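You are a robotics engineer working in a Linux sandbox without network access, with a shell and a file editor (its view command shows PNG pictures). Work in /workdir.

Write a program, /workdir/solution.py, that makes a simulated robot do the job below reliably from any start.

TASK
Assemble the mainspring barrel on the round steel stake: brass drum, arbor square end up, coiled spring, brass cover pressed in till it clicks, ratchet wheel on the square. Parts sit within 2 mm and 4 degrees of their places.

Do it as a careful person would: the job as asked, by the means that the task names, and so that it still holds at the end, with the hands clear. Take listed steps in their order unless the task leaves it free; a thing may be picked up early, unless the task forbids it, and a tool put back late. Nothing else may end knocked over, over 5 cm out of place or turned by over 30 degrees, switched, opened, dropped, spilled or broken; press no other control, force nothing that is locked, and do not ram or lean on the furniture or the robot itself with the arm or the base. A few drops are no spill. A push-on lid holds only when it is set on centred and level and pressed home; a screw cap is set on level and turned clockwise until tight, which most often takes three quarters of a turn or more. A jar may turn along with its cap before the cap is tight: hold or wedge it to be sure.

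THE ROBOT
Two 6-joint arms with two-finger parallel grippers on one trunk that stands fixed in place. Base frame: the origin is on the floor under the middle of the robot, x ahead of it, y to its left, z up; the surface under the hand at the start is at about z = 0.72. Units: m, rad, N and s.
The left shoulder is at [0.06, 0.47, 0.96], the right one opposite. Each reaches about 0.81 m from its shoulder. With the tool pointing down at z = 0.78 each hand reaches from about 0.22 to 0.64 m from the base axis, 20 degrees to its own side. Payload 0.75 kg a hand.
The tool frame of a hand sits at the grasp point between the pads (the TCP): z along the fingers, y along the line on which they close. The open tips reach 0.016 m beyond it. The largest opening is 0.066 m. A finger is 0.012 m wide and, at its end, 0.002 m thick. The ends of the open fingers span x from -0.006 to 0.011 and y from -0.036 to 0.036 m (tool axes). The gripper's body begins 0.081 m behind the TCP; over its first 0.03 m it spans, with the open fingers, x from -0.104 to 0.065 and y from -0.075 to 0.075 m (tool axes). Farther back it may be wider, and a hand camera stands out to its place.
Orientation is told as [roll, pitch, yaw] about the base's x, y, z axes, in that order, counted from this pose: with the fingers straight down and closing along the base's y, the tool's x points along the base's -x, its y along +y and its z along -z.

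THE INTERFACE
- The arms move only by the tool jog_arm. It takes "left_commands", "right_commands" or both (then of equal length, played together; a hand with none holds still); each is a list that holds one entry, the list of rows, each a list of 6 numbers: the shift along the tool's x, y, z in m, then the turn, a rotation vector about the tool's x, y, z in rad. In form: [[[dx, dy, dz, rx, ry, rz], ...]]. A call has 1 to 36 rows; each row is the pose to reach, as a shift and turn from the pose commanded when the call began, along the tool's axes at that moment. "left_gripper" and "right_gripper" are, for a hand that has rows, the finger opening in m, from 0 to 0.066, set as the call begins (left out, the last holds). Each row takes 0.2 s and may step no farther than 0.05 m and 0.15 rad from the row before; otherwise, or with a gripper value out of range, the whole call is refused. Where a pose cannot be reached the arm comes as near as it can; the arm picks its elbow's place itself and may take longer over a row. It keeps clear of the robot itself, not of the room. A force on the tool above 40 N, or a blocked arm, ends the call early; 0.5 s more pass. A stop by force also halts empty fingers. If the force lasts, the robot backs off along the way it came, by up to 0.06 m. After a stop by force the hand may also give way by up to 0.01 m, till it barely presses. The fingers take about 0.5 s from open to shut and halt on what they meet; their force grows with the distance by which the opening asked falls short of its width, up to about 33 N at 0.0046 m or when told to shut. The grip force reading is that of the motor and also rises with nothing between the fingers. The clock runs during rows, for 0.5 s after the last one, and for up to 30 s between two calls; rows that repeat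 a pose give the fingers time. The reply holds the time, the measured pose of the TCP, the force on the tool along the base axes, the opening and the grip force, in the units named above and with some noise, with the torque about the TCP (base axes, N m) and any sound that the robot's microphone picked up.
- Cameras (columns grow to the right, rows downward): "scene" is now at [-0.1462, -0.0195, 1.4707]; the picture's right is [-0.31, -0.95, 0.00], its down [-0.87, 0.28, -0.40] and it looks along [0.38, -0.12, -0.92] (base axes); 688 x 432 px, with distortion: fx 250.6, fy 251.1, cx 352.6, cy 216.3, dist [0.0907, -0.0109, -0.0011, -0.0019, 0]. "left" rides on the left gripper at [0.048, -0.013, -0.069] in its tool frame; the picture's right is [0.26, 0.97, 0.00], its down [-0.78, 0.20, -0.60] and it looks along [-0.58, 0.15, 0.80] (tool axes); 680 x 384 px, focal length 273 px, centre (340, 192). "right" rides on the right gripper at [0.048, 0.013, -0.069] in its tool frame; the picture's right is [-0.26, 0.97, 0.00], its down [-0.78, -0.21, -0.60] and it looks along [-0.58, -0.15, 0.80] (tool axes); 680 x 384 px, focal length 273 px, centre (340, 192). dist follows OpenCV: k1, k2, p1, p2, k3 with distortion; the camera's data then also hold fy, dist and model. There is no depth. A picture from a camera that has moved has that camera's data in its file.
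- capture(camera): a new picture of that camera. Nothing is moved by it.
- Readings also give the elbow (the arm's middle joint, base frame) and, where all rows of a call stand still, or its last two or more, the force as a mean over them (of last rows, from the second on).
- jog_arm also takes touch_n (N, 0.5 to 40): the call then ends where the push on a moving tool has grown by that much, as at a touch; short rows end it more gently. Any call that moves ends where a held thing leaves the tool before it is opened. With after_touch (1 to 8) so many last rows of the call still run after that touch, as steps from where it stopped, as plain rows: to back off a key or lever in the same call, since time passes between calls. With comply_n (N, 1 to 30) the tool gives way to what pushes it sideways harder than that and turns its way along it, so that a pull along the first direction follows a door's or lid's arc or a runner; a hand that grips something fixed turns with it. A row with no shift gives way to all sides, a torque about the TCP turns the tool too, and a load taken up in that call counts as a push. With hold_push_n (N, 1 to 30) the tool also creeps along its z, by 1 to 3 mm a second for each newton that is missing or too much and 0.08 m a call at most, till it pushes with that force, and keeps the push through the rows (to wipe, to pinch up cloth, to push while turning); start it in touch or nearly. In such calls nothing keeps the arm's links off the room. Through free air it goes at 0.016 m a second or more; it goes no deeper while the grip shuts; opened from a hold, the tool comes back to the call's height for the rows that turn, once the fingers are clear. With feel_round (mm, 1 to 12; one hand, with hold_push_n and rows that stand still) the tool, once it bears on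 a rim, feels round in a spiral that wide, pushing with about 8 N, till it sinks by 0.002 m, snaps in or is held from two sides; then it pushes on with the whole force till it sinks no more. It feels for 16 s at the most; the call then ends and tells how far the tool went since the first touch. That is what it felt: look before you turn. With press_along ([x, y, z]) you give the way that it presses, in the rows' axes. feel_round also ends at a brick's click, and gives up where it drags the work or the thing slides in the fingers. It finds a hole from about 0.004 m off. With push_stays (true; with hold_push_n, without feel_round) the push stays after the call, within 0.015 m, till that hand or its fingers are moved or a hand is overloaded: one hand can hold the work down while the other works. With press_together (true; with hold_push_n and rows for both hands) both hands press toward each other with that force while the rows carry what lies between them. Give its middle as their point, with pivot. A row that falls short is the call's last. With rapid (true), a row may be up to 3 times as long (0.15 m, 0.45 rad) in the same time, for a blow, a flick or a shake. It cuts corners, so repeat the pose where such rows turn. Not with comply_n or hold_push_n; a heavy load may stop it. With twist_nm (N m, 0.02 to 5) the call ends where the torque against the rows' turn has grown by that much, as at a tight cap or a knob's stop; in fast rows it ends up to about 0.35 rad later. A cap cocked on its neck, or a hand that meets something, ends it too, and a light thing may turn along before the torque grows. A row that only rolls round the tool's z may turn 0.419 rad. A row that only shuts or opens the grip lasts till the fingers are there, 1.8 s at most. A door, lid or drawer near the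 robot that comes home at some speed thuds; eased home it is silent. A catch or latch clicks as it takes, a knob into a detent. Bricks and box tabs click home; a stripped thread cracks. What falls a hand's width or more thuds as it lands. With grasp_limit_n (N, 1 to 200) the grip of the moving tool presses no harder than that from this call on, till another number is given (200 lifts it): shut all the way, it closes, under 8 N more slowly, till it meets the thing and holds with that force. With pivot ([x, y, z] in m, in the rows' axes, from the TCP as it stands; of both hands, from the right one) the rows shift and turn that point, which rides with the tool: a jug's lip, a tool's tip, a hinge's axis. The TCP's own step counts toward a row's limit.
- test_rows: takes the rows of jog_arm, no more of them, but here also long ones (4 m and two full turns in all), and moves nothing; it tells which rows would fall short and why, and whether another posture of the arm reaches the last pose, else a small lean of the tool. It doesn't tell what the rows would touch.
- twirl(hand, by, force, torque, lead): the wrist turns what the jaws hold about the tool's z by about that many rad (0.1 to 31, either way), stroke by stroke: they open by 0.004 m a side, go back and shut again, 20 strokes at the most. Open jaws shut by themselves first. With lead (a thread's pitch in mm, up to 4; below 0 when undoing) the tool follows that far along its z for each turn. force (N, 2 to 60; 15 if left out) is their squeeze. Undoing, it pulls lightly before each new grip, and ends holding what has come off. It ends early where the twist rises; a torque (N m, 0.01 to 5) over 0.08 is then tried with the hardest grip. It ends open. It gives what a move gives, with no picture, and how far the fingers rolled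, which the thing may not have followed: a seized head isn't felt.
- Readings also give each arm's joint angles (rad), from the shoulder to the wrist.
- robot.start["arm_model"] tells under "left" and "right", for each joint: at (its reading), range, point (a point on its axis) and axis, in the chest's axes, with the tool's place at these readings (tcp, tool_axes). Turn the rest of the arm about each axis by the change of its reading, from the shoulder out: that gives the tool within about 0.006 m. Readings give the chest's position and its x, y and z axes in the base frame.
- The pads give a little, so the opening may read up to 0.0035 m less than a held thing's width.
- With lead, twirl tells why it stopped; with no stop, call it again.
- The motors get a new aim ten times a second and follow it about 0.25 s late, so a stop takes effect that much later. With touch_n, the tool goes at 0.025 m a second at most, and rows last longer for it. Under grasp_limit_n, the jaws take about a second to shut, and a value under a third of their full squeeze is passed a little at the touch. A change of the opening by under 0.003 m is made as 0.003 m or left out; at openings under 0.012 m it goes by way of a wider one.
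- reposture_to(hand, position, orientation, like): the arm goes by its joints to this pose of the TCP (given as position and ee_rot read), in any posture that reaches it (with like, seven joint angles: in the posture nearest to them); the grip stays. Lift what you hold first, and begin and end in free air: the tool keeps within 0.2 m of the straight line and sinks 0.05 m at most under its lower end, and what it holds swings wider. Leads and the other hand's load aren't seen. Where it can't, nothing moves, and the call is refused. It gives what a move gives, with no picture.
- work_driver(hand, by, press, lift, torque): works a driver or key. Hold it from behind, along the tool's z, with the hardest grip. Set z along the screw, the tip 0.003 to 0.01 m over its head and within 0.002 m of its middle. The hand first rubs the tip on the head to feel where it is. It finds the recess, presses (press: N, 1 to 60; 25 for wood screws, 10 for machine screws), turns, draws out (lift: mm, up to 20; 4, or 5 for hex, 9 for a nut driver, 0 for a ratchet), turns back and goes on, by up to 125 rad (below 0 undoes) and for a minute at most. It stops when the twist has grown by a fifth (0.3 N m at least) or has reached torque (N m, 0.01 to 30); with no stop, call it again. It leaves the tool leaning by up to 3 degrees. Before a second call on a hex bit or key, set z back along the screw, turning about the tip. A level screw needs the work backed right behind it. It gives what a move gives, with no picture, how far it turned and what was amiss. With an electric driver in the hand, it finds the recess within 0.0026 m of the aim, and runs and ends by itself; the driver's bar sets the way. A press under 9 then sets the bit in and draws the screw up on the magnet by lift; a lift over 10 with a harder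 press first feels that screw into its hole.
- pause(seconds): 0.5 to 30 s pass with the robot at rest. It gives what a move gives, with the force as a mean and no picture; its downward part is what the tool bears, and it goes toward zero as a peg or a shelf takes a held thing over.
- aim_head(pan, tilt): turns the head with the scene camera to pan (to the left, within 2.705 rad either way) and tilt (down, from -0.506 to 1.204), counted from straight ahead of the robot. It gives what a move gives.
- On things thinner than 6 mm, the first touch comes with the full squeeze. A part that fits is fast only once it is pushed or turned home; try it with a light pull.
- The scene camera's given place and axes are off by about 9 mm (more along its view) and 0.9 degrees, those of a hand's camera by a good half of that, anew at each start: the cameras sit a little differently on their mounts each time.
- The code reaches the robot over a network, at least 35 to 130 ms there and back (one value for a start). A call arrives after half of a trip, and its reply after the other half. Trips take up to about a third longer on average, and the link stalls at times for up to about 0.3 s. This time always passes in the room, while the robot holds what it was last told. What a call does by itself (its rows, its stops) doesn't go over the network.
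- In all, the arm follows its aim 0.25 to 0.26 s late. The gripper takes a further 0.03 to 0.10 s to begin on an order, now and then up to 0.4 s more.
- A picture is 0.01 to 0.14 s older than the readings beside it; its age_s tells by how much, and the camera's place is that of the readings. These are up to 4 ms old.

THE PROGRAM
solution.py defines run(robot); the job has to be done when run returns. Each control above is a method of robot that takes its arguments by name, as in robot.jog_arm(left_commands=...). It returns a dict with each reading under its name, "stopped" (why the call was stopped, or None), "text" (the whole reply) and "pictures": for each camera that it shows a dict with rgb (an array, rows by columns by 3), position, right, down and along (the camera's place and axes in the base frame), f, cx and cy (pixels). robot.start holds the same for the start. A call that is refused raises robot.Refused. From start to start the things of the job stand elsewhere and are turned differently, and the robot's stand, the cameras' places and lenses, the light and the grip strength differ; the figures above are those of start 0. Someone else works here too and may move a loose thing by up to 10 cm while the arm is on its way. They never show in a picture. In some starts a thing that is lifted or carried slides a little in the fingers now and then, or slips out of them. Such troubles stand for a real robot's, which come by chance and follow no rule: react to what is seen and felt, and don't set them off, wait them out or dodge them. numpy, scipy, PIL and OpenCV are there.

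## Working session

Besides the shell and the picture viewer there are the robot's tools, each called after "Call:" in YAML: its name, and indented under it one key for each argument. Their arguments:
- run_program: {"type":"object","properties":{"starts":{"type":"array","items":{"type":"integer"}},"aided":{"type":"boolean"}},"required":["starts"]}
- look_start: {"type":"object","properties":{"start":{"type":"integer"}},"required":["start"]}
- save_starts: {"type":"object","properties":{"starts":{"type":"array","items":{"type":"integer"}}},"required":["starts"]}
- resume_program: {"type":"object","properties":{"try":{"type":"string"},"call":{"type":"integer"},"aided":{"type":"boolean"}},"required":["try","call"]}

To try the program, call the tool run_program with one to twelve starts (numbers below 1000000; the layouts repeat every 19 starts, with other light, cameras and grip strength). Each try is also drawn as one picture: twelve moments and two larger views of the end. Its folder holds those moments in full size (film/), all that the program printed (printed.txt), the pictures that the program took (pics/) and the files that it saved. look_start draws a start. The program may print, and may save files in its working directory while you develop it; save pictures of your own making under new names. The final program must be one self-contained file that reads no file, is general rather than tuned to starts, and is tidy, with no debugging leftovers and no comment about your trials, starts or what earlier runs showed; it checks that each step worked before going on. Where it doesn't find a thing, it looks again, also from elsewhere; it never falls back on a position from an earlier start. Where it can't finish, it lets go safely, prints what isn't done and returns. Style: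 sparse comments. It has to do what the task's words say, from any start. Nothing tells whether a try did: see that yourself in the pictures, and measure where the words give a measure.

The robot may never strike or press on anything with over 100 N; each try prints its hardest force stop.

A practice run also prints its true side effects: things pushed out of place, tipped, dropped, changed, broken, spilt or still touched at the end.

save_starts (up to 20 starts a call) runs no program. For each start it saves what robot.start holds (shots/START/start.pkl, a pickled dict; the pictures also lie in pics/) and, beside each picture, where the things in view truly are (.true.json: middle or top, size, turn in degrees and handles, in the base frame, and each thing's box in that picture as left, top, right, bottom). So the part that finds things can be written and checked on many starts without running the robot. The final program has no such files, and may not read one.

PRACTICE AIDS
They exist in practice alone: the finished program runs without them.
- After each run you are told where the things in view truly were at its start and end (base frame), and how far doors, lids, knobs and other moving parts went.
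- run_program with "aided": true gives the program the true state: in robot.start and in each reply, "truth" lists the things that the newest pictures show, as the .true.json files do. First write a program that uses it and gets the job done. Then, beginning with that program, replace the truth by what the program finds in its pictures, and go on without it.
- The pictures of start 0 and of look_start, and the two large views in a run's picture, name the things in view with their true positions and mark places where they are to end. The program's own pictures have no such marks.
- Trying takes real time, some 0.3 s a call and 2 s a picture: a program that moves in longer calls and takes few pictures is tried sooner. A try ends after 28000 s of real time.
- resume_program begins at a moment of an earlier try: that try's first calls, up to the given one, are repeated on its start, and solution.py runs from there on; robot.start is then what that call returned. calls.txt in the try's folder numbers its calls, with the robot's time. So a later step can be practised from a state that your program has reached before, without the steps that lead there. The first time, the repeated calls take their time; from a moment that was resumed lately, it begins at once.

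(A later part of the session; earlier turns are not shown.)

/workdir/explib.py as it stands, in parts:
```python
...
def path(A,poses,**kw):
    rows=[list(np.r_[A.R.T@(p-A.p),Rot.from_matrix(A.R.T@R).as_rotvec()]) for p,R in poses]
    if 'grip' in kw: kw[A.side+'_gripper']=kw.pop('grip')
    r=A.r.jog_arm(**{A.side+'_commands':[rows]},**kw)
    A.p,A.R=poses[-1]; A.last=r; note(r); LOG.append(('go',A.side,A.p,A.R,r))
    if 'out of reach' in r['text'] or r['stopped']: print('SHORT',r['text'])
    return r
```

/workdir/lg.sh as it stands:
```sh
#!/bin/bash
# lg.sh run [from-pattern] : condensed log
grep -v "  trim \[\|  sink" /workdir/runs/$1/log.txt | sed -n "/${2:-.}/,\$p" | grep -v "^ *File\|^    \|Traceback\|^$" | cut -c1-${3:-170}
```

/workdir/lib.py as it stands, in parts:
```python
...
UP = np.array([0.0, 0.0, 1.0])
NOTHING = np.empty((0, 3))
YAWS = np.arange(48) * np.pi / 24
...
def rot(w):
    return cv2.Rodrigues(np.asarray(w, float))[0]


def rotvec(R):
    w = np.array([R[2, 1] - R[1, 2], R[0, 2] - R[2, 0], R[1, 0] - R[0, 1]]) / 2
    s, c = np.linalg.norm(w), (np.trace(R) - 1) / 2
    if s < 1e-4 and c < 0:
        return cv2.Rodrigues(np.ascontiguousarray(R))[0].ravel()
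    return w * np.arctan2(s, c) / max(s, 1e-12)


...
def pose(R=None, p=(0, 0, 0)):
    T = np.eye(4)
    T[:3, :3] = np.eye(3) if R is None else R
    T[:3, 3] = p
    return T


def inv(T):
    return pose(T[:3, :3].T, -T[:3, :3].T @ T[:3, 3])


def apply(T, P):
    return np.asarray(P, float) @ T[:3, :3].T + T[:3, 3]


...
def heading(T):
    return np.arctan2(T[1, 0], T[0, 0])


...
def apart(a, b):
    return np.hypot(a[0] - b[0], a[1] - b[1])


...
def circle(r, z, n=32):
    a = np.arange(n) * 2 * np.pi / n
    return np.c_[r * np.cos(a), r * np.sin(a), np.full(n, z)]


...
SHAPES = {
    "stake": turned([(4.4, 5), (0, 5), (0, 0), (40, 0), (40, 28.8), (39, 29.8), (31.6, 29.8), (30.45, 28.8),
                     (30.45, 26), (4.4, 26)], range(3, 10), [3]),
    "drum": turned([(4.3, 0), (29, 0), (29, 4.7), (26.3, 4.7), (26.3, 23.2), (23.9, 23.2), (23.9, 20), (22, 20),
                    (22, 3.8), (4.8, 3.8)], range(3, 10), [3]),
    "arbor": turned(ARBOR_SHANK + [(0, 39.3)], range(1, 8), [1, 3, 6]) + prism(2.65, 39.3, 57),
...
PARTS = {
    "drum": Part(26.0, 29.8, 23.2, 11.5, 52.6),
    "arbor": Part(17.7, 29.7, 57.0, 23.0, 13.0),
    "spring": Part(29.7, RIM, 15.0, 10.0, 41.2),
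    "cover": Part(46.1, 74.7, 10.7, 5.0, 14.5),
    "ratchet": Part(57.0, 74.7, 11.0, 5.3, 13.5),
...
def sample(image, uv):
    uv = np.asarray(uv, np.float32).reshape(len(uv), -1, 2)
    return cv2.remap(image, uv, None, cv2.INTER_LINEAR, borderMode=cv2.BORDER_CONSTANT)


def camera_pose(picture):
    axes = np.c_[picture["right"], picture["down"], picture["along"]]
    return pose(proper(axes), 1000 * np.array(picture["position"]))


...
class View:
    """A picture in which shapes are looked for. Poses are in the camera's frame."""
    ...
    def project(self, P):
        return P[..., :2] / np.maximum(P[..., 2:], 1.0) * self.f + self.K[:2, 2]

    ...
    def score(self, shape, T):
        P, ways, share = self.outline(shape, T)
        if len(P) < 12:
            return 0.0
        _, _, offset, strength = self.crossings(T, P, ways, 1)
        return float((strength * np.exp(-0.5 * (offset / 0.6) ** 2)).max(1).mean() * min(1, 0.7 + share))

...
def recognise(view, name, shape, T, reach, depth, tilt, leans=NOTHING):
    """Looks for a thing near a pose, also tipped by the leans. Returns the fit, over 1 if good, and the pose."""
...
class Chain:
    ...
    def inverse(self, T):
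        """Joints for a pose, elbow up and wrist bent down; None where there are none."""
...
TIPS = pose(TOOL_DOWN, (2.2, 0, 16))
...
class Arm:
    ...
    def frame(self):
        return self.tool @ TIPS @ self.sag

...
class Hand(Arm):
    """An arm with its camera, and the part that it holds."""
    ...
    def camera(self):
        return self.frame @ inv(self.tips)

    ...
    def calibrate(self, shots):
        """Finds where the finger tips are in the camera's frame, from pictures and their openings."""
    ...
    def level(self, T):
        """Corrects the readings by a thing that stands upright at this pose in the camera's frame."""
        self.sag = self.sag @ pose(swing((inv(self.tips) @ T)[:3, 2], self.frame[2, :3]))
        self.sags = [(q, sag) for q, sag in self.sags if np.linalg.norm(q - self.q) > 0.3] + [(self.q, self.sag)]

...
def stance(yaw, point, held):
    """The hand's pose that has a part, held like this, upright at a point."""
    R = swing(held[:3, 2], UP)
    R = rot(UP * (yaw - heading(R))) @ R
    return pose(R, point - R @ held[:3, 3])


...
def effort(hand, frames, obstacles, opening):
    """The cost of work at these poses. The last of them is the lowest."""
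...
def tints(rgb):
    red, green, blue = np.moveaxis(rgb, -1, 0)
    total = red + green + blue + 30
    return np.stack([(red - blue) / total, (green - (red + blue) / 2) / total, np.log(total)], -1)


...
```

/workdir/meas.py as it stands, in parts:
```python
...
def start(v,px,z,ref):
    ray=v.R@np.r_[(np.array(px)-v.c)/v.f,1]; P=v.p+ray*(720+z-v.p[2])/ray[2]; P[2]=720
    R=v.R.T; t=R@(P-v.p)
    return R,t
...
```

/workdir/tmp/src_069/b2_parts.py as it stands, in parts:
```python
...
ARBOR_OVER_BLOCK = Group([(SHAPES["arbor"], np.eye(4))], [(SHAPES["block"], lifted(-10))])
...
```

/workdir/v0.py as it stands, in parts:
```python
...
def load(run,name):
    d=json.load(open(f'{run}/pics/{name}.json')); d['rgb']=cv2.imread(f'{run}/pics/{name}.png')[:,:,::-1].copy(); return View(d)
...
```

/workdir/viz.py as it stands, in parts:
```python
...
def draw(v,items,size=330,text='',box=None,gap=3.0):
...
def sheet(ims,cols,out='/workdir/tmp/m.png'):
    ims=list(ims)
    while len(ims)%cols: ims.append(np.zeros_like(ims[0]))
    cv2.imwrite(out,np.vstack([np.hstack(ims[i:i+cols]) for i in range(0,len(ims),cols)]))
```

```bash
cd /workdir; ./lg.sh 070_start290 "===== ratchet" 200 | head -40; cat > tmp/v290.py <<'E'
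import sys,json,pickle,cv2,glob,numpy as np
sys.path.insert(0,'/workdir')
from lib import *
import lib
from viz import draw,sheet
np.set_printoptions(precision=2,suppress=True,linewidth=200)
class Quiet:
    def __getattr__(s,n): return lambda *a,**k:None
lib.D=Quiet()
def setup(dev,run,side):
    R=pickle.load(open(f'runs/{dev}/rec.pkl','rb'))
    class F: pass
    r=F(); r.start=R['start']
    h=Hand(r,side)
    def pic(n):
        j=json.load(open(f'runs/{run}/pics/{n:03d}_{side}.json')); p=dict(r.start['pictures'][side])
        for k in ('position','right','down','along'): p[k]=j[k]
        p['rgb']=cv2.imread(f'runs/{run}/pics/{n:03d}_{side}.png')[...,::-1]; return p
    a,b=(5,7) if side=='left' else (12,14)
    h.calibrate([(View(pic(0)),66),(View(pic(a)),40),(View(pic(b)),66)])
    def look(n,width=66):
        p=pic(n); h.picture=lambda:View(p); h.width=width
        h.tool=camera_pose(p)@h.nominal@inv(TIPS)
        return h.look()
    return h,look
if __name__=='__main__':
    h,look=setup('070_start290','069_start290','right')
    for n in (246,259,267,274,283,311,317,331,335,343,347):
        view=look(n)
        place=pose(p=(505,-18,720) if n==246 else (579,-13,720))
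        fit,T=recognise(view,'ratchet',SHAPES['ratchet'],inv(h.camera)@place,45,10,0.07)
        hub=view.score(SHAPES['ratchet hub'],T)/0.08
        W=h.camera@T
        if fit>0.8: h.level(T)
        W=h.camera@T
        print(n,'fit %.2f hub %.2f'%(fit,hub),W[:3,3],'tips',h.frame[:3,3],'far %.0f'%apart(W[:3,3],h.chain.shoulder),'sag',np.degrees(rotvec(h.sag[:3,:3])))
        h.q=h.chain.inverse(h.tool)
        for lean in (0.45,0.55,0.65,0.75,0.85):
            held=inv(pose(rot([0,lean,0]),(-2.5,0,PARTS['ratchet'].grasp)))
            c=[effort(h,[stance(y,W[:3,3]+UP*z,held) for z in (100,0)],NOTHING,23) for y in YAWS]
            print('     lean',lean,'%.1f'%min(c),np.isfinite(c).sum(),end='')
        print()
E
python3 tmp/v290.py
```

```text
259 ===== ratchet
261 yaw right 3.14 cost 0.27 [0.9 1.1 0.9 -0.5 0.9 -1.9]
263 refind ratchet 2.21 False d [1.6 3.8 1.2] sag [-0.8 -1.4 -0.4] at [506.3 -18.0 721.2]
264 yaw right 3.14 cost -0.99 [0.9 1.1 0.9 -0.5 0.9 -1.9]
266 refind ratchet 2.84 False d [-0.2 2.5 2.6] sag [-1.5 -1.6 -0.8] at [506.1 -15.5 723.7]
268 refind ratchet 2.82 False d [0.1 -0.1 -0.5] sag [-1.1 -1.4 -0.6] at [506.3 -15.6 723.3]
274 grasp miss [-0.7 -1.6 -0.1]
276 gripped 13.40 [3.7 1.6 5.4] 30.80
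279 held ratchet 2.06 [3.5 -0.1 5.4] tilt [-28.2 0.6] spin -176.17 w 13.40
279 spot [380.0 60.0 720.0]
280 yaw right 3.27 cost 0.03 [1.2 1.1 0.9 -0.6 1.0 -1.8]
292 opened -0.10
292 opened -0.10
292 opened -0.10
292 opened -0.10
297 yaw left 3.27 cost 0.48 [1.1 0.9 1.4 -0.7 0.9 -1.5]
299 refind ratchet 1.86 False d [9.3 -3.1 -0.9] sag [5.7 -3.0 2.9] at [390.5 59.5 723.8]
300 yaw left 3.27 cost -0.59 [1.1 0.9 1.4 -0.7 0.9 -1.5]
302 refind ratchet 0.04 False d [-3.9 1.4 0.3] sag [5.7 -3.0 2.9] at [386.6 60.9 724.1]
302 TROUBLE Lost('the ratchet was not found within reach')
307 survey ratchet [413.1 113.8 720.0] 0.63 (array([408., 123., 726.]), 0, -168.0)
308 yaw left 1.05 cost 0.49 [0.6 0.8 1.5 0.5 0.9 1.3]
310 refind ratchet 1.94 False d [-8.5 13.4 -12.5] sag [-0.3 5.2 -0.2] at [404.5 127.1 707.5]
311 yaw left 1.05 cost -0.13 [0.6 0.8 1.5 0.5 0.8 1.3]
313 refind ratchet 2.76 False d [-2.3 -0.3 9.3] sag [-0.3 3.3 -0.2] at [402.2 126.8 716.8]
315 refind ratchet 2.75 False d [-0.9 -0.1 -1.1] sag [-0.4 3.1 -0.2] at [401.4 126.6 715.7]
321 grasp miss [-2.2 -0.3 0.2]
323 gripped 13.70 [-1.3 -4.3 5.6] 31.40
326 held ratchet 1.88 [-2.0 -3.0 5.2] tilt [-26.7 -0.1] spin -60.10 w 13.70
327 yaw left 2.93 cost 0.30 [0.8 0.8 1.2 -0.5 0.8 -2.3]
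330 held ratchet 1.71 [-2.0 -3.0 4.7] tilt [-26.3 1.5] spin -60.41 w 13.70
330 refind stake 1.46 False d [-5.5 -0.5 -4.5] sag [6.8 0.1 3.7] at [521.8 97.8 722.1]
330   seat drum 2.30 [0.2 0.1 26.6] tilt [-0.0 -0.0] spin 14.47 (array([520.,  99., 757.]), 0, -76.0)
330   seat arbor 1.73 [0.1 -0.1 17.6] tilt [0.2 0.7] spin 21.56 (array([520.,  99., 766.]), 0, -65.0)
330   seat cover 2.12 [0.4 -0.4 45.7] tilt [-0.0 0.0] spin 46.71 (array([520.,  99., 772.]), 0, 8.0)
330   seat spring 0.00 [0.0 0.0 29.7] tilt [0.0 0.0] spin -0.37 (array([520.,  99., 757.]), 0, 101.0)
332 held ratchet 1.89 [-2.0 -3.1 5.0] tilt [-25.8 0.7] spin -60.25 w 13.70
332 refind stake 1.81 False d [2.6 2.2 -1.2] sag [6.8 0.1 3.7] at [524.4 100.0 721.0]
338 down [-0.2 2.1 65.2] lag [4.9 6.5 5.6 -3.4 3.4 8.0] [-2.3, 2.1, 1.8]
343 end [0.7 -0.7 57.5] lag [-1.3 -4.7 3.7 2.8 4.4 -1.8] [-4.1, 1.7, 11.7]
246 fit 2.06 hub 4.40 [503.46 -16.22 722.11] tips [502.63 -21.32 819.53] far 635 sag [-1.57 -1.03 -0.83]
     lean 0.45 0.0 13     lean 0.55 0.0 15     lean 0.65 0.0 15     lean 0.75 0.0 16     lean 0.85 0.1 15
259 fit 1.97 hub 5.62 [577.52 -11.58 720.9 ] tips [571.93 -29.95 821.75] far 691 sag [-1.63  0.57 -0.89]
     lean 0.45 inf 0     lean 0.55 inf 0     lean 0.65 0.8 6     lean 0.75 0.7 7     lean 0.85 1.0 9
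267 fit 2.01 hub 5.24 [573.21 -12.16 714.81] tips [561.17 -18.97 819.94] far 688 sag [-0.59  1.41 -0.18]
     lean 0.45 inf 0     lean 0.55 inf 0     lean 0.65 1.1 5     lean 0.75 1.1 7     lean 0.85 1.4 8
274 fit 1.98 hub 6.47 [577.13 -12.79 720.29] tips [563.45 -21.47 819.66] far 690 sag [-1.05  0.56 -0.45]
     lean 0.45 inf 0     lean 0.55 inf 0     lean 0.65 0.8 6     lean 0.75 0.8 8     lean 0.85 0.9 9
283 fit 1.83 hub 4.91 [576.46 -12.03 720.22] tips [571.84 -31.05 823.21] far 690 sag [-1.51  0.56 -0.76]
     lean 0.45 inf 0     lean 0.55 10.2 1     lean 0.65 0.8 6     lean 0.75 0.7 7     lean 0.85 0.9 9
311 fit 2.16 hub 4.27 [573.79 -13.35 714.46] tips [563.16 -21.01 820.52] far 687 sag [-0.3   1.07  0.02]
     lean 0.45 inf 0     lean 0.55 10.8 1     lean 0.65 1.2 5     lean 0.75 1.0 8     lean 0.85 1.5 8
317 fit 1.80 hub 3.45 [572.65 -14.12 719.01] tips [590.27 -54.52 822.37] far 686 sag [-0.89  1.31 -0.37]
     lean 0.45 inf 0     lean 0.55 5.5 2     lean 0.65 0.6 6     lean 0.75 0.5 9     lean 0.85 0.7 9
331 fit 1.72 hub 3.55 [572.45 -14.81 717.78] tips [599.73 -64.27 821.77] far 685 sag [-0.66  1.07 -0.21]
     lean 0.45 inf 0     lean 0.55 4.7 3     lean 0.65 0.6 6     lean 0.75 1.0 8     lean 0.85 0.7 9
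335 fit 2.21 hub 5.81 [575.78 -12.71 716.56] tips [572.65 -13.19 816.9 ] far 689 sag [-1.03  0.73 -0.45]
     lean 0.45 inf 0     lean 0.55 inf 0     lean 0.65 0.9 5     lean 0.75 0.7 8     lean 0.85 1.2 8
343 fit 1.69 hub 3.54 [572.92 -14.24 718.15] tips [592.19 -55.   821.7 ] far 686 sag [-0.69  1.21 -0.23]
     lean 0.45 inf 0     lean 0.55 5.2 2     lean 0.65 0.7 6     lean 0.75 1.0 8     lean 0.85 0.7 9
347 fit 2.18 hub 6.02 [574.83 -13.03 715.77] tips [576.19 -12.37 822.68] far 688 sag [-1.14  0.36 -0.52]
     lean 0.45 inf 0     lean 0.55 5.5 1     lean 0.65 0.9 6     lean 0.75 0.8 8     lean 0.85 1.0 9
```

```bash
cd /workdir; grep -n "SEEN" -A3 src/b2_parts.py | head; grep -n "ARBOR_OVER_BLOCK" -B1 -A3 src/b2_parts.py; cat > tmp/v286.py <<'E'
import sys; sys.path.insert(0,'/workdir/tmp')
from v290 import *
h,look=setup('070_start286','069_start286','left')
ims=[]
view=look(126)
place=pose(p=h.frame[:3,3]*[1,1,0]+[0,0,720])
for n,reach,depth,tilt in ((126,45,10,.07),(129,12,4,.02),(129,12,10,.07),(199,45,10,.07),(203,45,10,.07),(217,45,10,.07),(220,45,10,.07)):
    view=look(n)
    fit,T=recognise(view,'arbor',SHAPES['arbor'],inv(h.camera)@place,reach,depth,tilt)
    W=h.camera@T
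    print(n,'fit %.2f over %.2f'%(fit,view.score(ARBOR_OVER_BLOCK,T)/0.18),W[:3,3],'tilt',np.degrees(W[:2,2]),'tips',h.frame[:3,3])
    if n==126:
        h.level(T); place=h.camera@T; print(place[:3,3],np.degrees(rotvec(h.sag[:3,:3])))
    ims.append(draw(view,[(SHAPES['arbor'],T)],300,str(n)))
for n in (138,143,199,217,220):
    view=look(n)
    for g in ('arbor','toppled arbor'):
      for reach in (45,130):
        fit,T=recognise(view,g,SHAPES[g],inv(h.camera)@pose(p=h.frame[:3,3]*[1,1,0]+[0,0,730]),reach,10,.07 if g=='arbor' else .002)
        W=h.camera@T
        print(n,g,reach,'fit %.2f over %.2f'%(fit,view.score(ARBOR_OVER_BLOCK,T)/0.18),W[:3,3])
        if fit>.85: ims.append(draw(view,[(SHAPES[g],T)],300,f'{n} {g} {fit:.2f}'))
sheet(ims,4,'tmp/s.png')
E
python3 tmp/v286.py
```

```text
61:SEEN = {"stake": 0.36, "drum": 0.36, "arbor": 0.36, "spring": 0.33, "cover": 0.36, "ratchet": 0.52,
62-        "toppled cover": 0.48, "toppled ratchet": 0.52, "toppled arbor": 0.25}
63-
64-RIM, SPRING_RELEASE = 49.2, 42.8
43-}
44:ARBOR_OVER_BLOCK = Group([(SHAPES["arbor"], np.eye(4))], [(SHAPES["block"], lifted(-10))])
45-# The pose of a part that has fallen over, on its place.
46-TOPPLED = {
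47-    "cover": pose(TOOL_DOWN, UP * 10.7),
126 fit 1.06 over 2.13 [395.03 148.61 697.92] tilt [ 0.53 -6.17] tips [400.94 138.49 822.03]
[396.19 135.19 697.51] [-3.6   4.65 -1.97]
129 fit 0.91 over 1.86 [396.34 139.38 700.7 ] tilt [0.17 2.16] tips [397.04 145.98 766.05]
129 fit 1.25 over 2.56 [397.38 137.75 715.22] tilt [-0.27  5.19] tips [397.04 145.98 766.05]
199 fit 1.02 over 1.96 [405.59 149.72 705.66] tilt [-2.23 -5.49] tips [460.15 243.12 822.76]
203 fit 1.31 over 2.70 [411.29 147.15 729.47] tilt [-5.87 -4.57] tips [420.08  -0.14 847.6 ]
217 fit 0.92 over 1.75 [404.53 148.37 703.93] tilt [-1.73 -6.05] tips [462.35 244.26 822.09]
220 fit 0.79 over 1.45 [405.75 144.32 695.25] tilt [-3.49 -4.7 ] tips [502.21 278.34 821.93]
138 arbor 45 fit 0.71 over 1.45 [516.37 281.39 711.57]
138 arbor 130 fit 0.71 over 1.45 [516.37 281.39 711.57]
138 toppled arbor 45 fit 0.79 over 0.27 [523.17 277.56 730.75]
138 toppled arbor 130 fit 1.15 over 0.14 [544.86 288.81 688.59]
143 arbor 45 fit 0.63 over 1.27 [532.4  286.82 714.27]
143 arbor 130 fit 0.63 over 1.27 [532.4  286.82 714.27]
143 toppled arbor 45 fit 0.97 over 0.47 [528.51 289.46 708.51]
143 toppled arbor 130 fit 1.43 over 0.37 [562.46 154.41 696.67]
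199 arbor 45 fit 0.62 over 1.30 [534.86 297.63 704.61]
199 arbor 130 fit 0.99 over 1.90 [406.37 150.98 709.17]
199 toppled arbor 45 fit 0.81 over 0.17 [471.17 210.76 711.  ]
199 toppled arbor 130 fit 1.41 over 0.20 [581.33 170.05 717.39]
217 arbor 45 fit 0.68 over 1.41 [464.31 249.31 668.52]
217 arbor 130 fit 0.94 over 1.89 [547.78 143.67 723.72]
217 toppled arbor 45 fit 0.84 over 0.19 [478.01 213.16 728.61]
217 toppled arbor 130 fit 1.27 over 0.07 [605.62 238.4  729.71]
220 arbor 45 fit 0.64 over 1.31 [531.27 288.92 709.78]
220 arbor 130 fit 0.79 over 1.46 [406.04 144.7  695.94]
220 toppled arbor 45 fit 0.92 over 0.10 [578.22 293.21 710.59]
220 toppled arbor 130 fit 1.42 over 0.25 [582.31 155.11 692.32]
```

View /workdir/tmp/s.png

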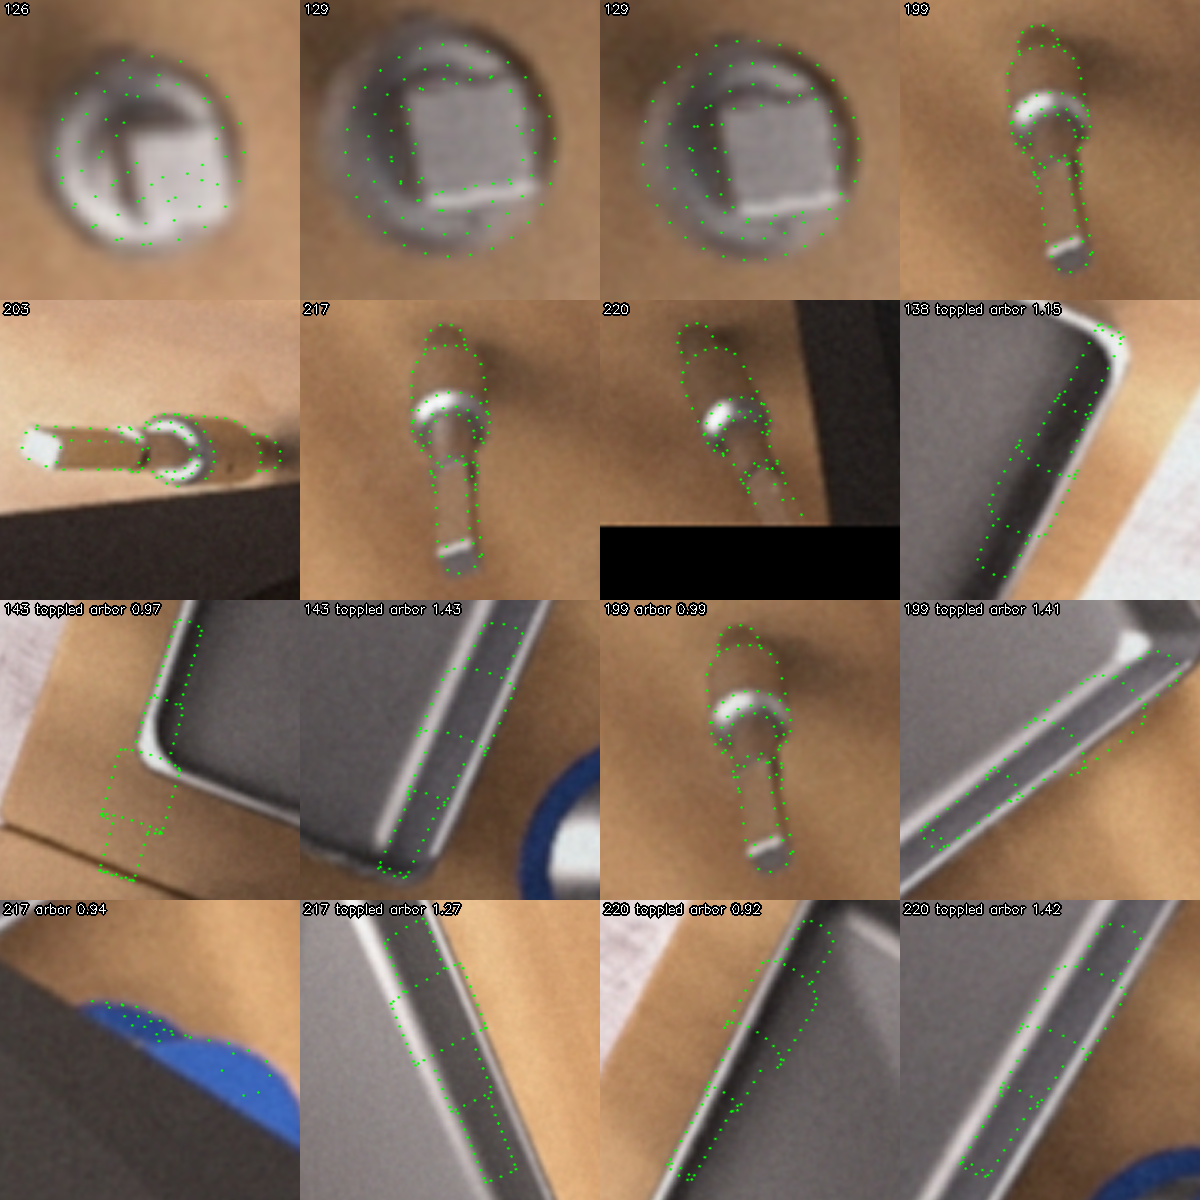

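```bash
cd /workdir; sed -n '/^class View/,/^def recognise/p' src/b3_view.py; sed -n 1,60p src/b2_parts.py; ls runs/*/log.txt | wc -l; grep -l "toppled arbor" runs/*/log.txt | wc -l; grep -h "refind toppled arbor" runs/*/log.txt | awk '$5>1' | cut -c1-130 | tail -40
```

```text
class View:
    """A picture in which shapes are looked for. Poses are in the camera's frame."""

    def __init__(self, picture):
        self.rgb = picture["rgb"].astype(np.float32)
        self.K, self.f = camera_matrix(picture), picture["f"]
        self.levels = [cv2.GaussianBlur(self.rgb, (0, 0), 0.55) @ COLOUR_AXES.T]
        for _ in range(2):
            self.levels.append(cv2.pyrDown(self.levels[-1]))
        self.gx, self.gy = slopes(self.levels[0])
        self.free = np.zeros(self.rgb.shape[:2], np.uint8)
        self.free[3:-3, 3:-3] = 1

    def softened(self, blur):
        new = copy.copy(self)
        new.levels = [cv2.GaussianBlur(level, (0, 0), blur / 2 ** i) for i, level in enumerate(self.levels)]
        new.gx, new.gy = slopes(new.levels[0])
        return new

    def project(self, P):
        return P[..., :2] / np.maximum(P[..., 2:], 1.0) * self.f + self.K[:2, 2]

    def hull(self, P):
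        out = np.zeros_like(self.free)
        uv = np.clip(self.project(P), -3000, 3000)
        return cv2.fillConvexPoly(out, cv2.convexHull(np.round(uv).astype(np.int32)), 1)

    def silhouette(self, shape, T):
        out = np.zeros_like(self.free)
        for face in shape.faces:
            a, b = (np.round(self.project(apply(T, circle(*corner)))).astype(np.int32) for corner in face)
            for quad in np.stack([a, b, np.roll(b, 1, 0), np.roll(a, 1, 0)], 1):
                cv2.fillConvexPoly(out, cv2.convexHull(quad), 1)
        for half, low, high in shape.boxes:
            out |= self.hull(apply(T, np.vstack([square(half, low), square(half, high)])))
        return out

    def without(self, mask, margin=2):
        new = copy.copy(self)
        new.free = self.free & (1 - cv2.dilate(mask, np.ones((2 * margin + 1,) * 2, np.uint8)))
        return new

    def outline(self, shape, T, gap=2.0):
        """The shape's edge points that are in plain view, and the share of all that they make up."""
        depth = apply(T, shape.corners().mean(0))[2]
        P, ways = shape.edges(inv(T)[:3, 3], gap * max(depth, 30) / self.f)
        if not len(P):
            return P, ways, 0.0
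        free = sample(self.free, self.project(apply(T, P))).ravel() > 0
        return P[free], ways[free], free.mean()

    def crossings(self, T, P, ways, reach):
        """For each edge point: its place and normal in the picture, and the picture's edges along that normal."""
        X = apply(T, P)
        uv = self.project(X)
        t = unit(self.project(X + 0.1 * ways @ T[:3, :3].T) - uv + 1e-9)
        n = t[:, ::-1] * [-1, 1]
        s = np.arange(-np.ceil(reach) - 1, np.ceil(reach) + 1.01, 0.5)
        at = uv[:, None] + s[:, None] * n[:, None]
        gx, gy = (sum(sample(g, at + k * t[:, None]) for k in (-1, 0, 1)) / 3 for g in (self.gx, self.gy))
        across, along = (np.linalg.norm(gx * d[:, None, :1] + gy * d[:, None, 1:], axis=2) for d in (n, t))
        before, peak, after = across[:, :-4], across[:, 2:-2], across[:, 4:]
        crest = (peak >= across[:, 1:-3]) & (peak > across[:, 3:-1])
        offset = s[2:-2] + np.clip(0.5 * (before - after) / np.minimum(before - 2 * peak + after, -1e-3), -0.6, 0.6)
        along = along[:, 2:-2]
        strength = crest * np.maximum(peak ** 2 - 3 * along ** 2, 0) / (peak ** 2 + along ** 2 + 25)
        return X, n, offset, strength

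    def score(self, shape, T):
        P, ways, share = self.outline(shape, T)
        if len(P) < 12:
            return 0.0
        _, _, offset, strength = self.crossings(T, P, ways, 1)
        return float((strength * np.exp(-0.5 * (offset / 0.6) ** 2)).max(1).mean() * min(1, 0.7 + share))

    def fit(self, shape, T, prior, spreads=(2.0, 1.4, 1.0, 0.7, 0.5, 0.4)):
        """Moves the shape till its edges lie on the picture's."""
        for i, spread in enumerate(spreads):
            if i % 3 == 0:
                P, ways, _ = self.outline(shape, T)
            if len(P) < 12:
                break
            X, n, offset, strength = self.crossings(T, P, ways, 2.2 * spread)
            pull = np.c_[n, -(n * X[:, :2]).sum(1) / X[:, 2]] * (self.f / X[:, 2:]) @ T[:3, :3]
            J = np.c_[pull, np.cross(P - prior.pivot, pull)]
            error, stiffness = prior.pull(T)
            x = np.zeros(6)
            for _ in range(3):
                w = strength * np.exp(-0.5 * ((offset - (J @ x)[:, None]) / spread) ** 2)
                w /= (w.sum(1, keepdims=True) + 0.15) * max(1.0, spread) ** 2
                x = np.linalg.solve(J.T * w.sum(1) @ J + stiffness, J.T @ (w * offset).sum(1) - stiffness @ error)
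            T = T @ prior.step(x)
        return T

    def settle(self, shape, T, prior):
        """The best of several fits, begun around T. Returns its score and pose."""
        def rated(T):
            return self.score(shape, T) * prior.credit(T), T

        kept = best(rated(self.fit(shape, T, p, (3.0, 2.2, 1.6, 1.2, 0.8, 0.5))) for p in (prior, prior.untiltable()))
        tilt = min(prior.tilt, 0.05)
        for _ in range(2):
            before, T = kept
            pivot = apply(T, prior.pivot)
            nudges = [shifted(T, pivot * s * min(0.03, prior.along / pivot[2])) for s in (-1, 1)]
            nudges += [T @ prior.step(s * tilt * np.eye(6)[i]) for i in (3, 4) for s in (-1, 1) if tilt > 0.015]
            for N in nudges:
                kept = best([kept, rated(self.fit(shape, N, prior, (1.4, 0.9, 0.6)))])
            if kept[0] < before + 0.02:
                break
        return rated(self.fit(shape, kept[1], prior, (0.6, 0.5, 0.4)))

    def shake(self, shape, kept, prior, enough):
        """Fits anew from all round a scored pose, since one ring of a shape may have taken another's place."""
        for nudge in np.random.default_rng(0).normal(size=(80, 6)) * [1.5, 1.5, 5, 0.06, 0.06, 0]:
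            if kept[0] < enough:
                T = self.fit(shape, kept[1] @ prior.step(nudge), prior, (2.2, 1.6, 1.2, 0.8, 0.6, 0.5))
                kept = best([kept, (self.score(shape, T) * prior.credit(T), T)])
        return kept

    def candidates(self, shape, T, reach, depth_error, spins=(0.0,), count=4):
        """The likeliest poses of the shape on the plane of T, within reach of it."""
        corners = shape.corners()
        middle = corners[:, 2].mean()
        grain = np.hypot(corners[:, 0], corners[:, 1]).max() / 20
        height = inv(T)[2, 3] - middle
        tile = min(2 * reach, 0.25 * height)
        steps = int(np.ceil(reach / tile - 0.5))
        scales = 1 + 0.05 * np.arange(-round(30 * depth_error / height), round(30 * depth_error / height) + 1)
        found = []
        for x, y in tile * (np.mgrid[-steps:steps + 1, -steps:steps + 1].reshape(2, -1).T):
            if np.hypot(x, y) < reach + 0.7 * tile:
                found += self.search_tile(shape, T @ pose(p=(x, y, 0)), middle, tile, grain, scales, spins)
        kept = []
        for _, C in sorted(found, key=lambda f: -f[0]):
            spot = self.project(apply(C, UP * middle))
            if len(kept) < count and all(np.linalg.norm(spot - s) > 3 * grain * self.f / C[2, 3] for s, _ in kept):
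                kept.append((spot, C))
        return [C for _, C in kept]

    def search_tile(self, shape, T, middle, tile, grain, scales, spins):
        eye, centre = inv(T)[:3, 3], apply(T, UP * middle)
        spot = self.project(centre)
        margin = 0.5 * tile * self.f / max(centre[2], 1)
        if centre[2] < 30 or np.any(spot < -margin) or np.any(spot > np.add(self.free.shape[::-1], margin)) \
                or np.hypot(eye[0], eye[1]) > 2.2 * (eye[2] - middle):
            return []
        templates = []
        for spin in spins:
            P, ways = (v @ spun(spin)[:3, :3].T for v in shape.edges(apply(spun(-spin), eye), 1.5 * grain))
            a, b = ((eye + (X - eye) * (middle - eye[2]) / (X[:, 2:] - eye[2]))[:, :2] for X in (P, P + 0.1 * ways))
            twice = 2 * np.arctan2(*(b - a).T[::-1])
            templates += [(spin, s, a * s / grain, -np.cos(twice), -np.sin(twice)) for s in scales]
        shift = int(tile / grain / 2) + 2
        half = int(max(np.abs(t[2]).max() for t in templates)) + 2
        size = 2 * (half + shift) + 1
        plane = np.array([[grain, 0, -grain * (half + shift)], [0, grain, -grain * (half + shift)], [0, 0, 1]])
        H = self.K @ np.c_[T[:3, :2], centre] @ plane
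        level = int(np.clip(np.log2(grain * self.f / centre[2]) + 0.5, 0, 2))
        flags = cv2.INTER_LINEAR | cv2.WARP_INVERSE_MAP
        shrink = np.diag([0.5 ** level, 0.5 ** level, 1])
        top = cv2.warpPerspective(self.levels[level], shrink @ H, (size, size), flags=flags)
        free = cv2.erode(cv2.warpPerspective(self.free, H, (size, size), flags=flags), np.ones((3, 3), np.uint8))
        if free.mean() < 0.15:
            return []
        gx, gy = slopes(cv2.GaussianBlur(top, (0, 0), 0.5))
        xx, yy, xy = (gx * gx).sum(2), (gy * gy).sum(2), (gx * gy).sum(2)
        plus, cross = (free * m / (xx + yy + 36) for m in (xx - yy, 2 * xy))
        found = []
        for spin, s, uv, cos, sin in templates:
            u, v = np.round(uv + half).astype(int).T
            response = 0
            for field, weights in ((plus, cos), (cross, sin)):
                kernel = np.zeros((2 * half + 1,) * 2, np.float32)
                np.add.at(kernel, (v, u), weights / len(u))
                response = response + cv2.matchTemplate(field, kernel, cv2.TM_CCORR)
            _, value, _, at = cv2.minMaxLoc(response)
            C = T @ pose(p=np.r_[(np.array(at) - shift) * grain, 0]) @ spun(spin)
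            found.append((value, shifted(C, apply(C, UP * middle) * (1 / s - 1))))
        return found


class Prior:
    """A pose as expected, and by how much it may be off: across, along its z, in tilt and in spin."""

    def __init__(self, T, across, along, tilt, spin=1e-4, height=0.0):
        self.T, self.along, self.tilt, self.pivot = T, along, tilt, UP * height
        self.stiffness = np.diag(1 / np.array([across, across, along, tilt, tilt, spin]) ** 2)

    def step(self, x):
        R = rot(x[3:])
        return pose(R, x[:3] + self.pivot - R @ self.pivot)

    def pull(self, T):
        shift = (apply(T, self.pivot) - apply(self.T, self.pivot)) @ T[:3, :3]
        axis = self.T[:3, 2] @ T[:3, :3]
        return np.r_[shift, axis[1], -axis[0], 0], self.stiffness

    def credit(self, T):
        error, stiffness = self.pull(T)
        return 1 / (1 + (error @ stiffness @ error / 30) ** 2)

    def untiltable(self):
        new = copy.copy(self)
        new.stiffness = self.stiffness * [1, 1, 1, 300, 300, 1]
        return new


def recognise(view, name, shape, T, reach, depth, tilt, leans=NOTHING):
def turned(profile, rings, walls=()):
    """A lathe part. The rings and walls that show are given by their corners in the profile."""
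    return Shape([profile[i] for i in rings], [(*profile[i], profile[i + 1][1]) for i in walls], profiles=[profile])


def prism(half, z0, z1):
    edges = loop(square(half, z0)) + loop(square(half, z1)) + list(zip(square(half, z0), square(half, z1)))
    return Shape(lines=edges, boxes=[(half, z0, z1)])


def finger_corners(width, side, back):
    """Near-outer, near-inner and far-inner edge of a finger, so far back from its tip."""
    return np.array([[-4.9 - 0.21 * back, side * (width / 2 + 1.85 + 0.42 * back), back],
                     [-4.9 - 0.30 * back, side * (width / 2 + 0.094 * back), back],
                     [4.9 + 0.35 * back, side * (width / 2 + 0.094 * back), back]])


def finger_tips(width):
    lines = []
    for side in (-1, 1):
        tip, near, far = (finger_corners(width, side, back) for back in (0, 1, 22))
        lines += [(near[0], far[0]), (near[2], far[2]), (tip[1] + [1, 0, 0], tip[2] - [1, 0, 0])]
    return Shape(lines=lines)


SAW = np.stack([circle(14.5, 3, 24), apply(spun(0.267), circle(17.4, 3, 24))], 1).reshape(-1, 3)
SQUARE_HOLE = Shape(lines=loop(square(2.9, 11)))
TOOTHLESS = {"ratchet": turned([(3.2, 0), (15.5, 0), (15.5, 3), (7.5, 3), (7.5, 11), (3.2, 11)], range(2, 6), [3]),
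             "toppled ratchet": Shape([(3.2, 11), (15.8, 11)])}
ARBOR_SHANK = [(0, 0), (4, 0), (4, 12), (7, 12), (7, 26.5), (5.5, 28.5), (4, 28.5), (4, 39.3)]
SHAPES = {
    "stake": turned([(4.4, 5), (0, 5), (0, 0), (40, 0), (40, 28.8), (39, 29.8), (31.6, 29.8), (30.45, 28.8),
                     (30.45, 26), (4.4, 26)], range(3, 10), [3]),
    "drum": turned([(4.3, 0), (29, 0), (29, 4.7), (26.3, 4.7), (26.3, 23.2), (23.9, 23.2), (23.9, 20), (22, 20),
                    (22, 3.8), (4.8, 3.8)], range(3, 10), [3]),
    "arbor": turned(ARBOR_SHANK + [(0, 39.3)], range(1, 8), [1, 3, 6]) + prism(2.65, 39.3, 57),
    "spring": turned([(9.2, 0), (20.2, 0), (20.2, 15), (9.2, 15)], range(4), [1]),
    "cover": turned([(4.05, 0), (23.3, 0), (23.3, 2.6), (8.95, 2.6), (7.9, 3.65), (7.9, 10.7), (4.05, 10.7)],
                    range(1, 7), [4]),
    "ratchet": turned([(0, 0), (14.3, 0), (14.3, 3), (7.5, 3), (7.5, 11), (0, 11)], [3, 4], [3])
    + Shape(lines=loop(SAW)) + SQUARE_HOLE,
    "block": prism(30, 0, 22),
}
ARBOR_OVER_BLOCK = Group([(SHAPES["arbor"], np.eye(4))], [(SHAPES["block"], lifted(-10))])
# The pose of a part that has fallen over, on its place.
TOPPLED = {
    "cover": pose(TOOL_DOWN, UP * 10.7),
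    "ratchet": pose(TOOL_DOWN, UP * 11),
    "arbor": pose(rot([0, -np.pi / 2, 0]), (28.5, 0, 7)),
}
SHAPES.update({
    "arbor in block": Group([(SHAPES["arbor"], np.eye(4)), (SHAPES["block"], lifted(-10))]),
    "cover hub": Shape([(7.9, 10.7)]),
    "ratchet hub": Shape([(7.5, 11)]),
    "toppled cover": turned([(4.05, 8.1), (23.3, 8.1), (23.3, 10.7), (4.05, 10.7)], range(1, 4)),
    "toppled ratchet": Shape(lines=loop(apply(TOPPLED["ratchet"], SAW * [1, 1, 0]))),
    "toppled arbor": Group([(turned(ARBOR_SHANK + [(3, 39.3), (3, 57), (0, 57)], (1, 3, 4, 7, 9), (1, 3, 6, 8)),
                             TOPPLED["arbor"])]),
})
# The share of a shape's edges that has to show for it to count as seen.
206
3
  6 refind toppled arbor 1.13 False d [34.7 7.3 -5.3] sag [-0.2 -2.3 -2.0] at [434.7 127.3 714.7]
 10 refind toppled arbor 1.25 False d [-6.9 -8.4 0.7] sag [0.7 -1.2 -1.6] at [427.8 119.0 715.4]
  6 refind toppled arbor 1.60 False d [34.8 7.5 -8.9] sag [-0.2 -2.3 -2.0] at [434.8 127.5 711.1]
 10 refind toppled arbor 1.80 False d [-7.0 -8.4 4.8] sag [0.7 -1.2 -1.6] at [427.7 119.1 715.9]
 13 refind toppled arbor 1.41 False d [-0.5 -0.6 3.5] sag [0.7 -1.2 -1.6] at [427.2 118.5 719.4]
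 15 refind toppled arbor 1.49 False d [-0.1 0.4 1.7] sag [0.7 -1.2 -1.6] at [427.2 118.9 721.1]
  6 refind toppled arbor 1.60 False d [34.8 7.5 -8.9] sag [-0.2 -2.3 -2.0] at [434.8 127.5 711.1]
 10 refind toppled arbor 1.84 False d [-7.0 -8.6 4.9] sag [0.7 -1.2 -1.6] at [427.7 118.9 716.0]
 13 refind toppled arbor 1.36 False d [-0.1 -0.4 2.1] sag [0.7 -1.2 -1.6] at [427.6 118.5 718.1]
 15 refind toppled arbor 1.66 False d [2.2 -0.2 -7.8] sag [0.7 -1.2 -1.6] at [429.8 118.3 710.4]
 24 refind toppled arbor 1.55 False d [-2.5 0.4 10.3] sag [0.7 -1.2 -1.6] at [427.3 118.7 720.6]
```

```bash
cd /workdir; grep -l "toppled arbor" runs/*/log.txt; grep -l "the arbor has slid\|arbor did not go" runs/*/log.txt runs/*/printed.txt; cat > tmp/v286b.py <<'E'
import sys; sys.path.insert(0,'/workdir/tmp')
from v290 import *
h,look=setup('070_start286','069_start286','left')
view=look(126)
for depth in (10,5,3):
  for z in (712,720,728):
    place=pose(p=h.frame[:3,3]*[1,1,0]+[0,0,z])
    fit,T=recognise(view,'arbor',SHAPES['arbor'],inv(h.camera)@place,45,depth,.07)
    W=h.camera@T
    print(depth,z,'fit %.2f'%fit,W[:3,3],'tilt',np.degrees(W[:2,2]),'spin %.0f'%np.degrees(heading(W)))
def woody(view,pts):
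    warmth=tints(view.rgb)[...,0]
    uv=view.project(pts); free=sample(view.free,uv).ravel()>0
    w=sample(warmth,uv).ravel()[free]
    return np.median(warmth[view.free>0]),np.percentile(w,[10,25,50,75])
for n in (138,143,199,217,220):
    view=look(n)
    for g in ('toppled arbor',):
      for reach in (45,130):
        fit,T=recognise(view,g,SHAPES[g],inv(h.camera)@pose(p=h.frame[:3,3]*[1,1,0]+[0,0,730]),reach,10,.002)
        pts=circle(1,0,32)*[36,14,0]
        print(n,g,reach,'fit %.2f'%fit,woody(view,apply(T,pts)))
E
python3 tmp/v286b.py
```

```text
runs/030_start96/log.txt
runs/031_start96/log.txt
runs/032_start96/log.txt
runs/017_start10/log.txt
runs/033_start96/log.txt
runs/045_start168/log.txt
runs/017_start10/printed.txt
runs/033_start96/printed.txt
runs/045_start168/printed.txt
runs/058_start228/printed.txt
runs/069_start286/printed.txt
10 712 fit 1.07 [394.97 148.76 697.55] tilt [ 0.6  -6.41] spin 85
10 720 fit 1.06 [395.03 148.61 697.92] tilt [ 0.53 -6.17] spin 84
10 728 fit 1.06 [394.39 145.7  696.71] tilt [1.71 0.67] spin 79
5 712 fit 1.06 [394.41 145.69 696.45] tilt [1.66 0.74] spin 77
5 720 fit 0.99 [397.28 144.04 716.61] tilt [ 0.01 -0.25] spin 83
5 728 fit 0.95 [397.36 144.16 718.01] tilt [ 0.1  -0.58] spin -6
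3 712 fit 1.03 [394.68 145.55 697.74] tilt [1.39 0.62] spin 78
3 720 fit 0.96 [397.32 143.99 716.64] tilt [ 0.02 -0.21] spin 80
3 728 fit 0.97 [397.25 144.01 716.47] tilt [ 0.1  -0.19] spin -11
138 toppled arbor 45 fit 0.92 (np.float32(0.10204082), array([0.03, 0.03, 0.14, 0.15]))
138 toppled arbor 130 fit 1.37 (np.float32(0.10204082), array([0.02, 0.02, 0.02, 0.03]))
143 toppled arbor 45 fit 0.95 (np.float32(0.13186814), array([0.02, 0.03, 0.16, 0.17]))
143 toppled arbor 130 fit 1.37 (np.float32(0.13186814), array([-0.  ,  0.  ,  0.01,  0.02]))
199 toppled arbor 45 fit 0.92 (np.float32(0.12923077), array([0.12, 0.13, 0.15, 0.16]))
199 toppled arbor 130 fit 1.35 (np.float32(0.12923077), array([0.01, 0.02, 0.02, 0.13]))
217 toppled arbor 45 fit 0.85 (np.float32(0.1414791), array([0.03, 0.03, 0.14, 0.16]))
217 toppled arbor 130 fit 1.38 (np.float32(0.1414791), array([0.01, 0.02, 0.02, 0.19]))
220 toppled arbor 45 fit 0.96 (np.float32(0.10460251), array([0.02, 0.02, 0.16, 0.17]))
220 toppled arbor 130 fit 1.45 (np.float32(0.10460251), array([-0.  ,  0.01,  0.01,  0.02]))
```

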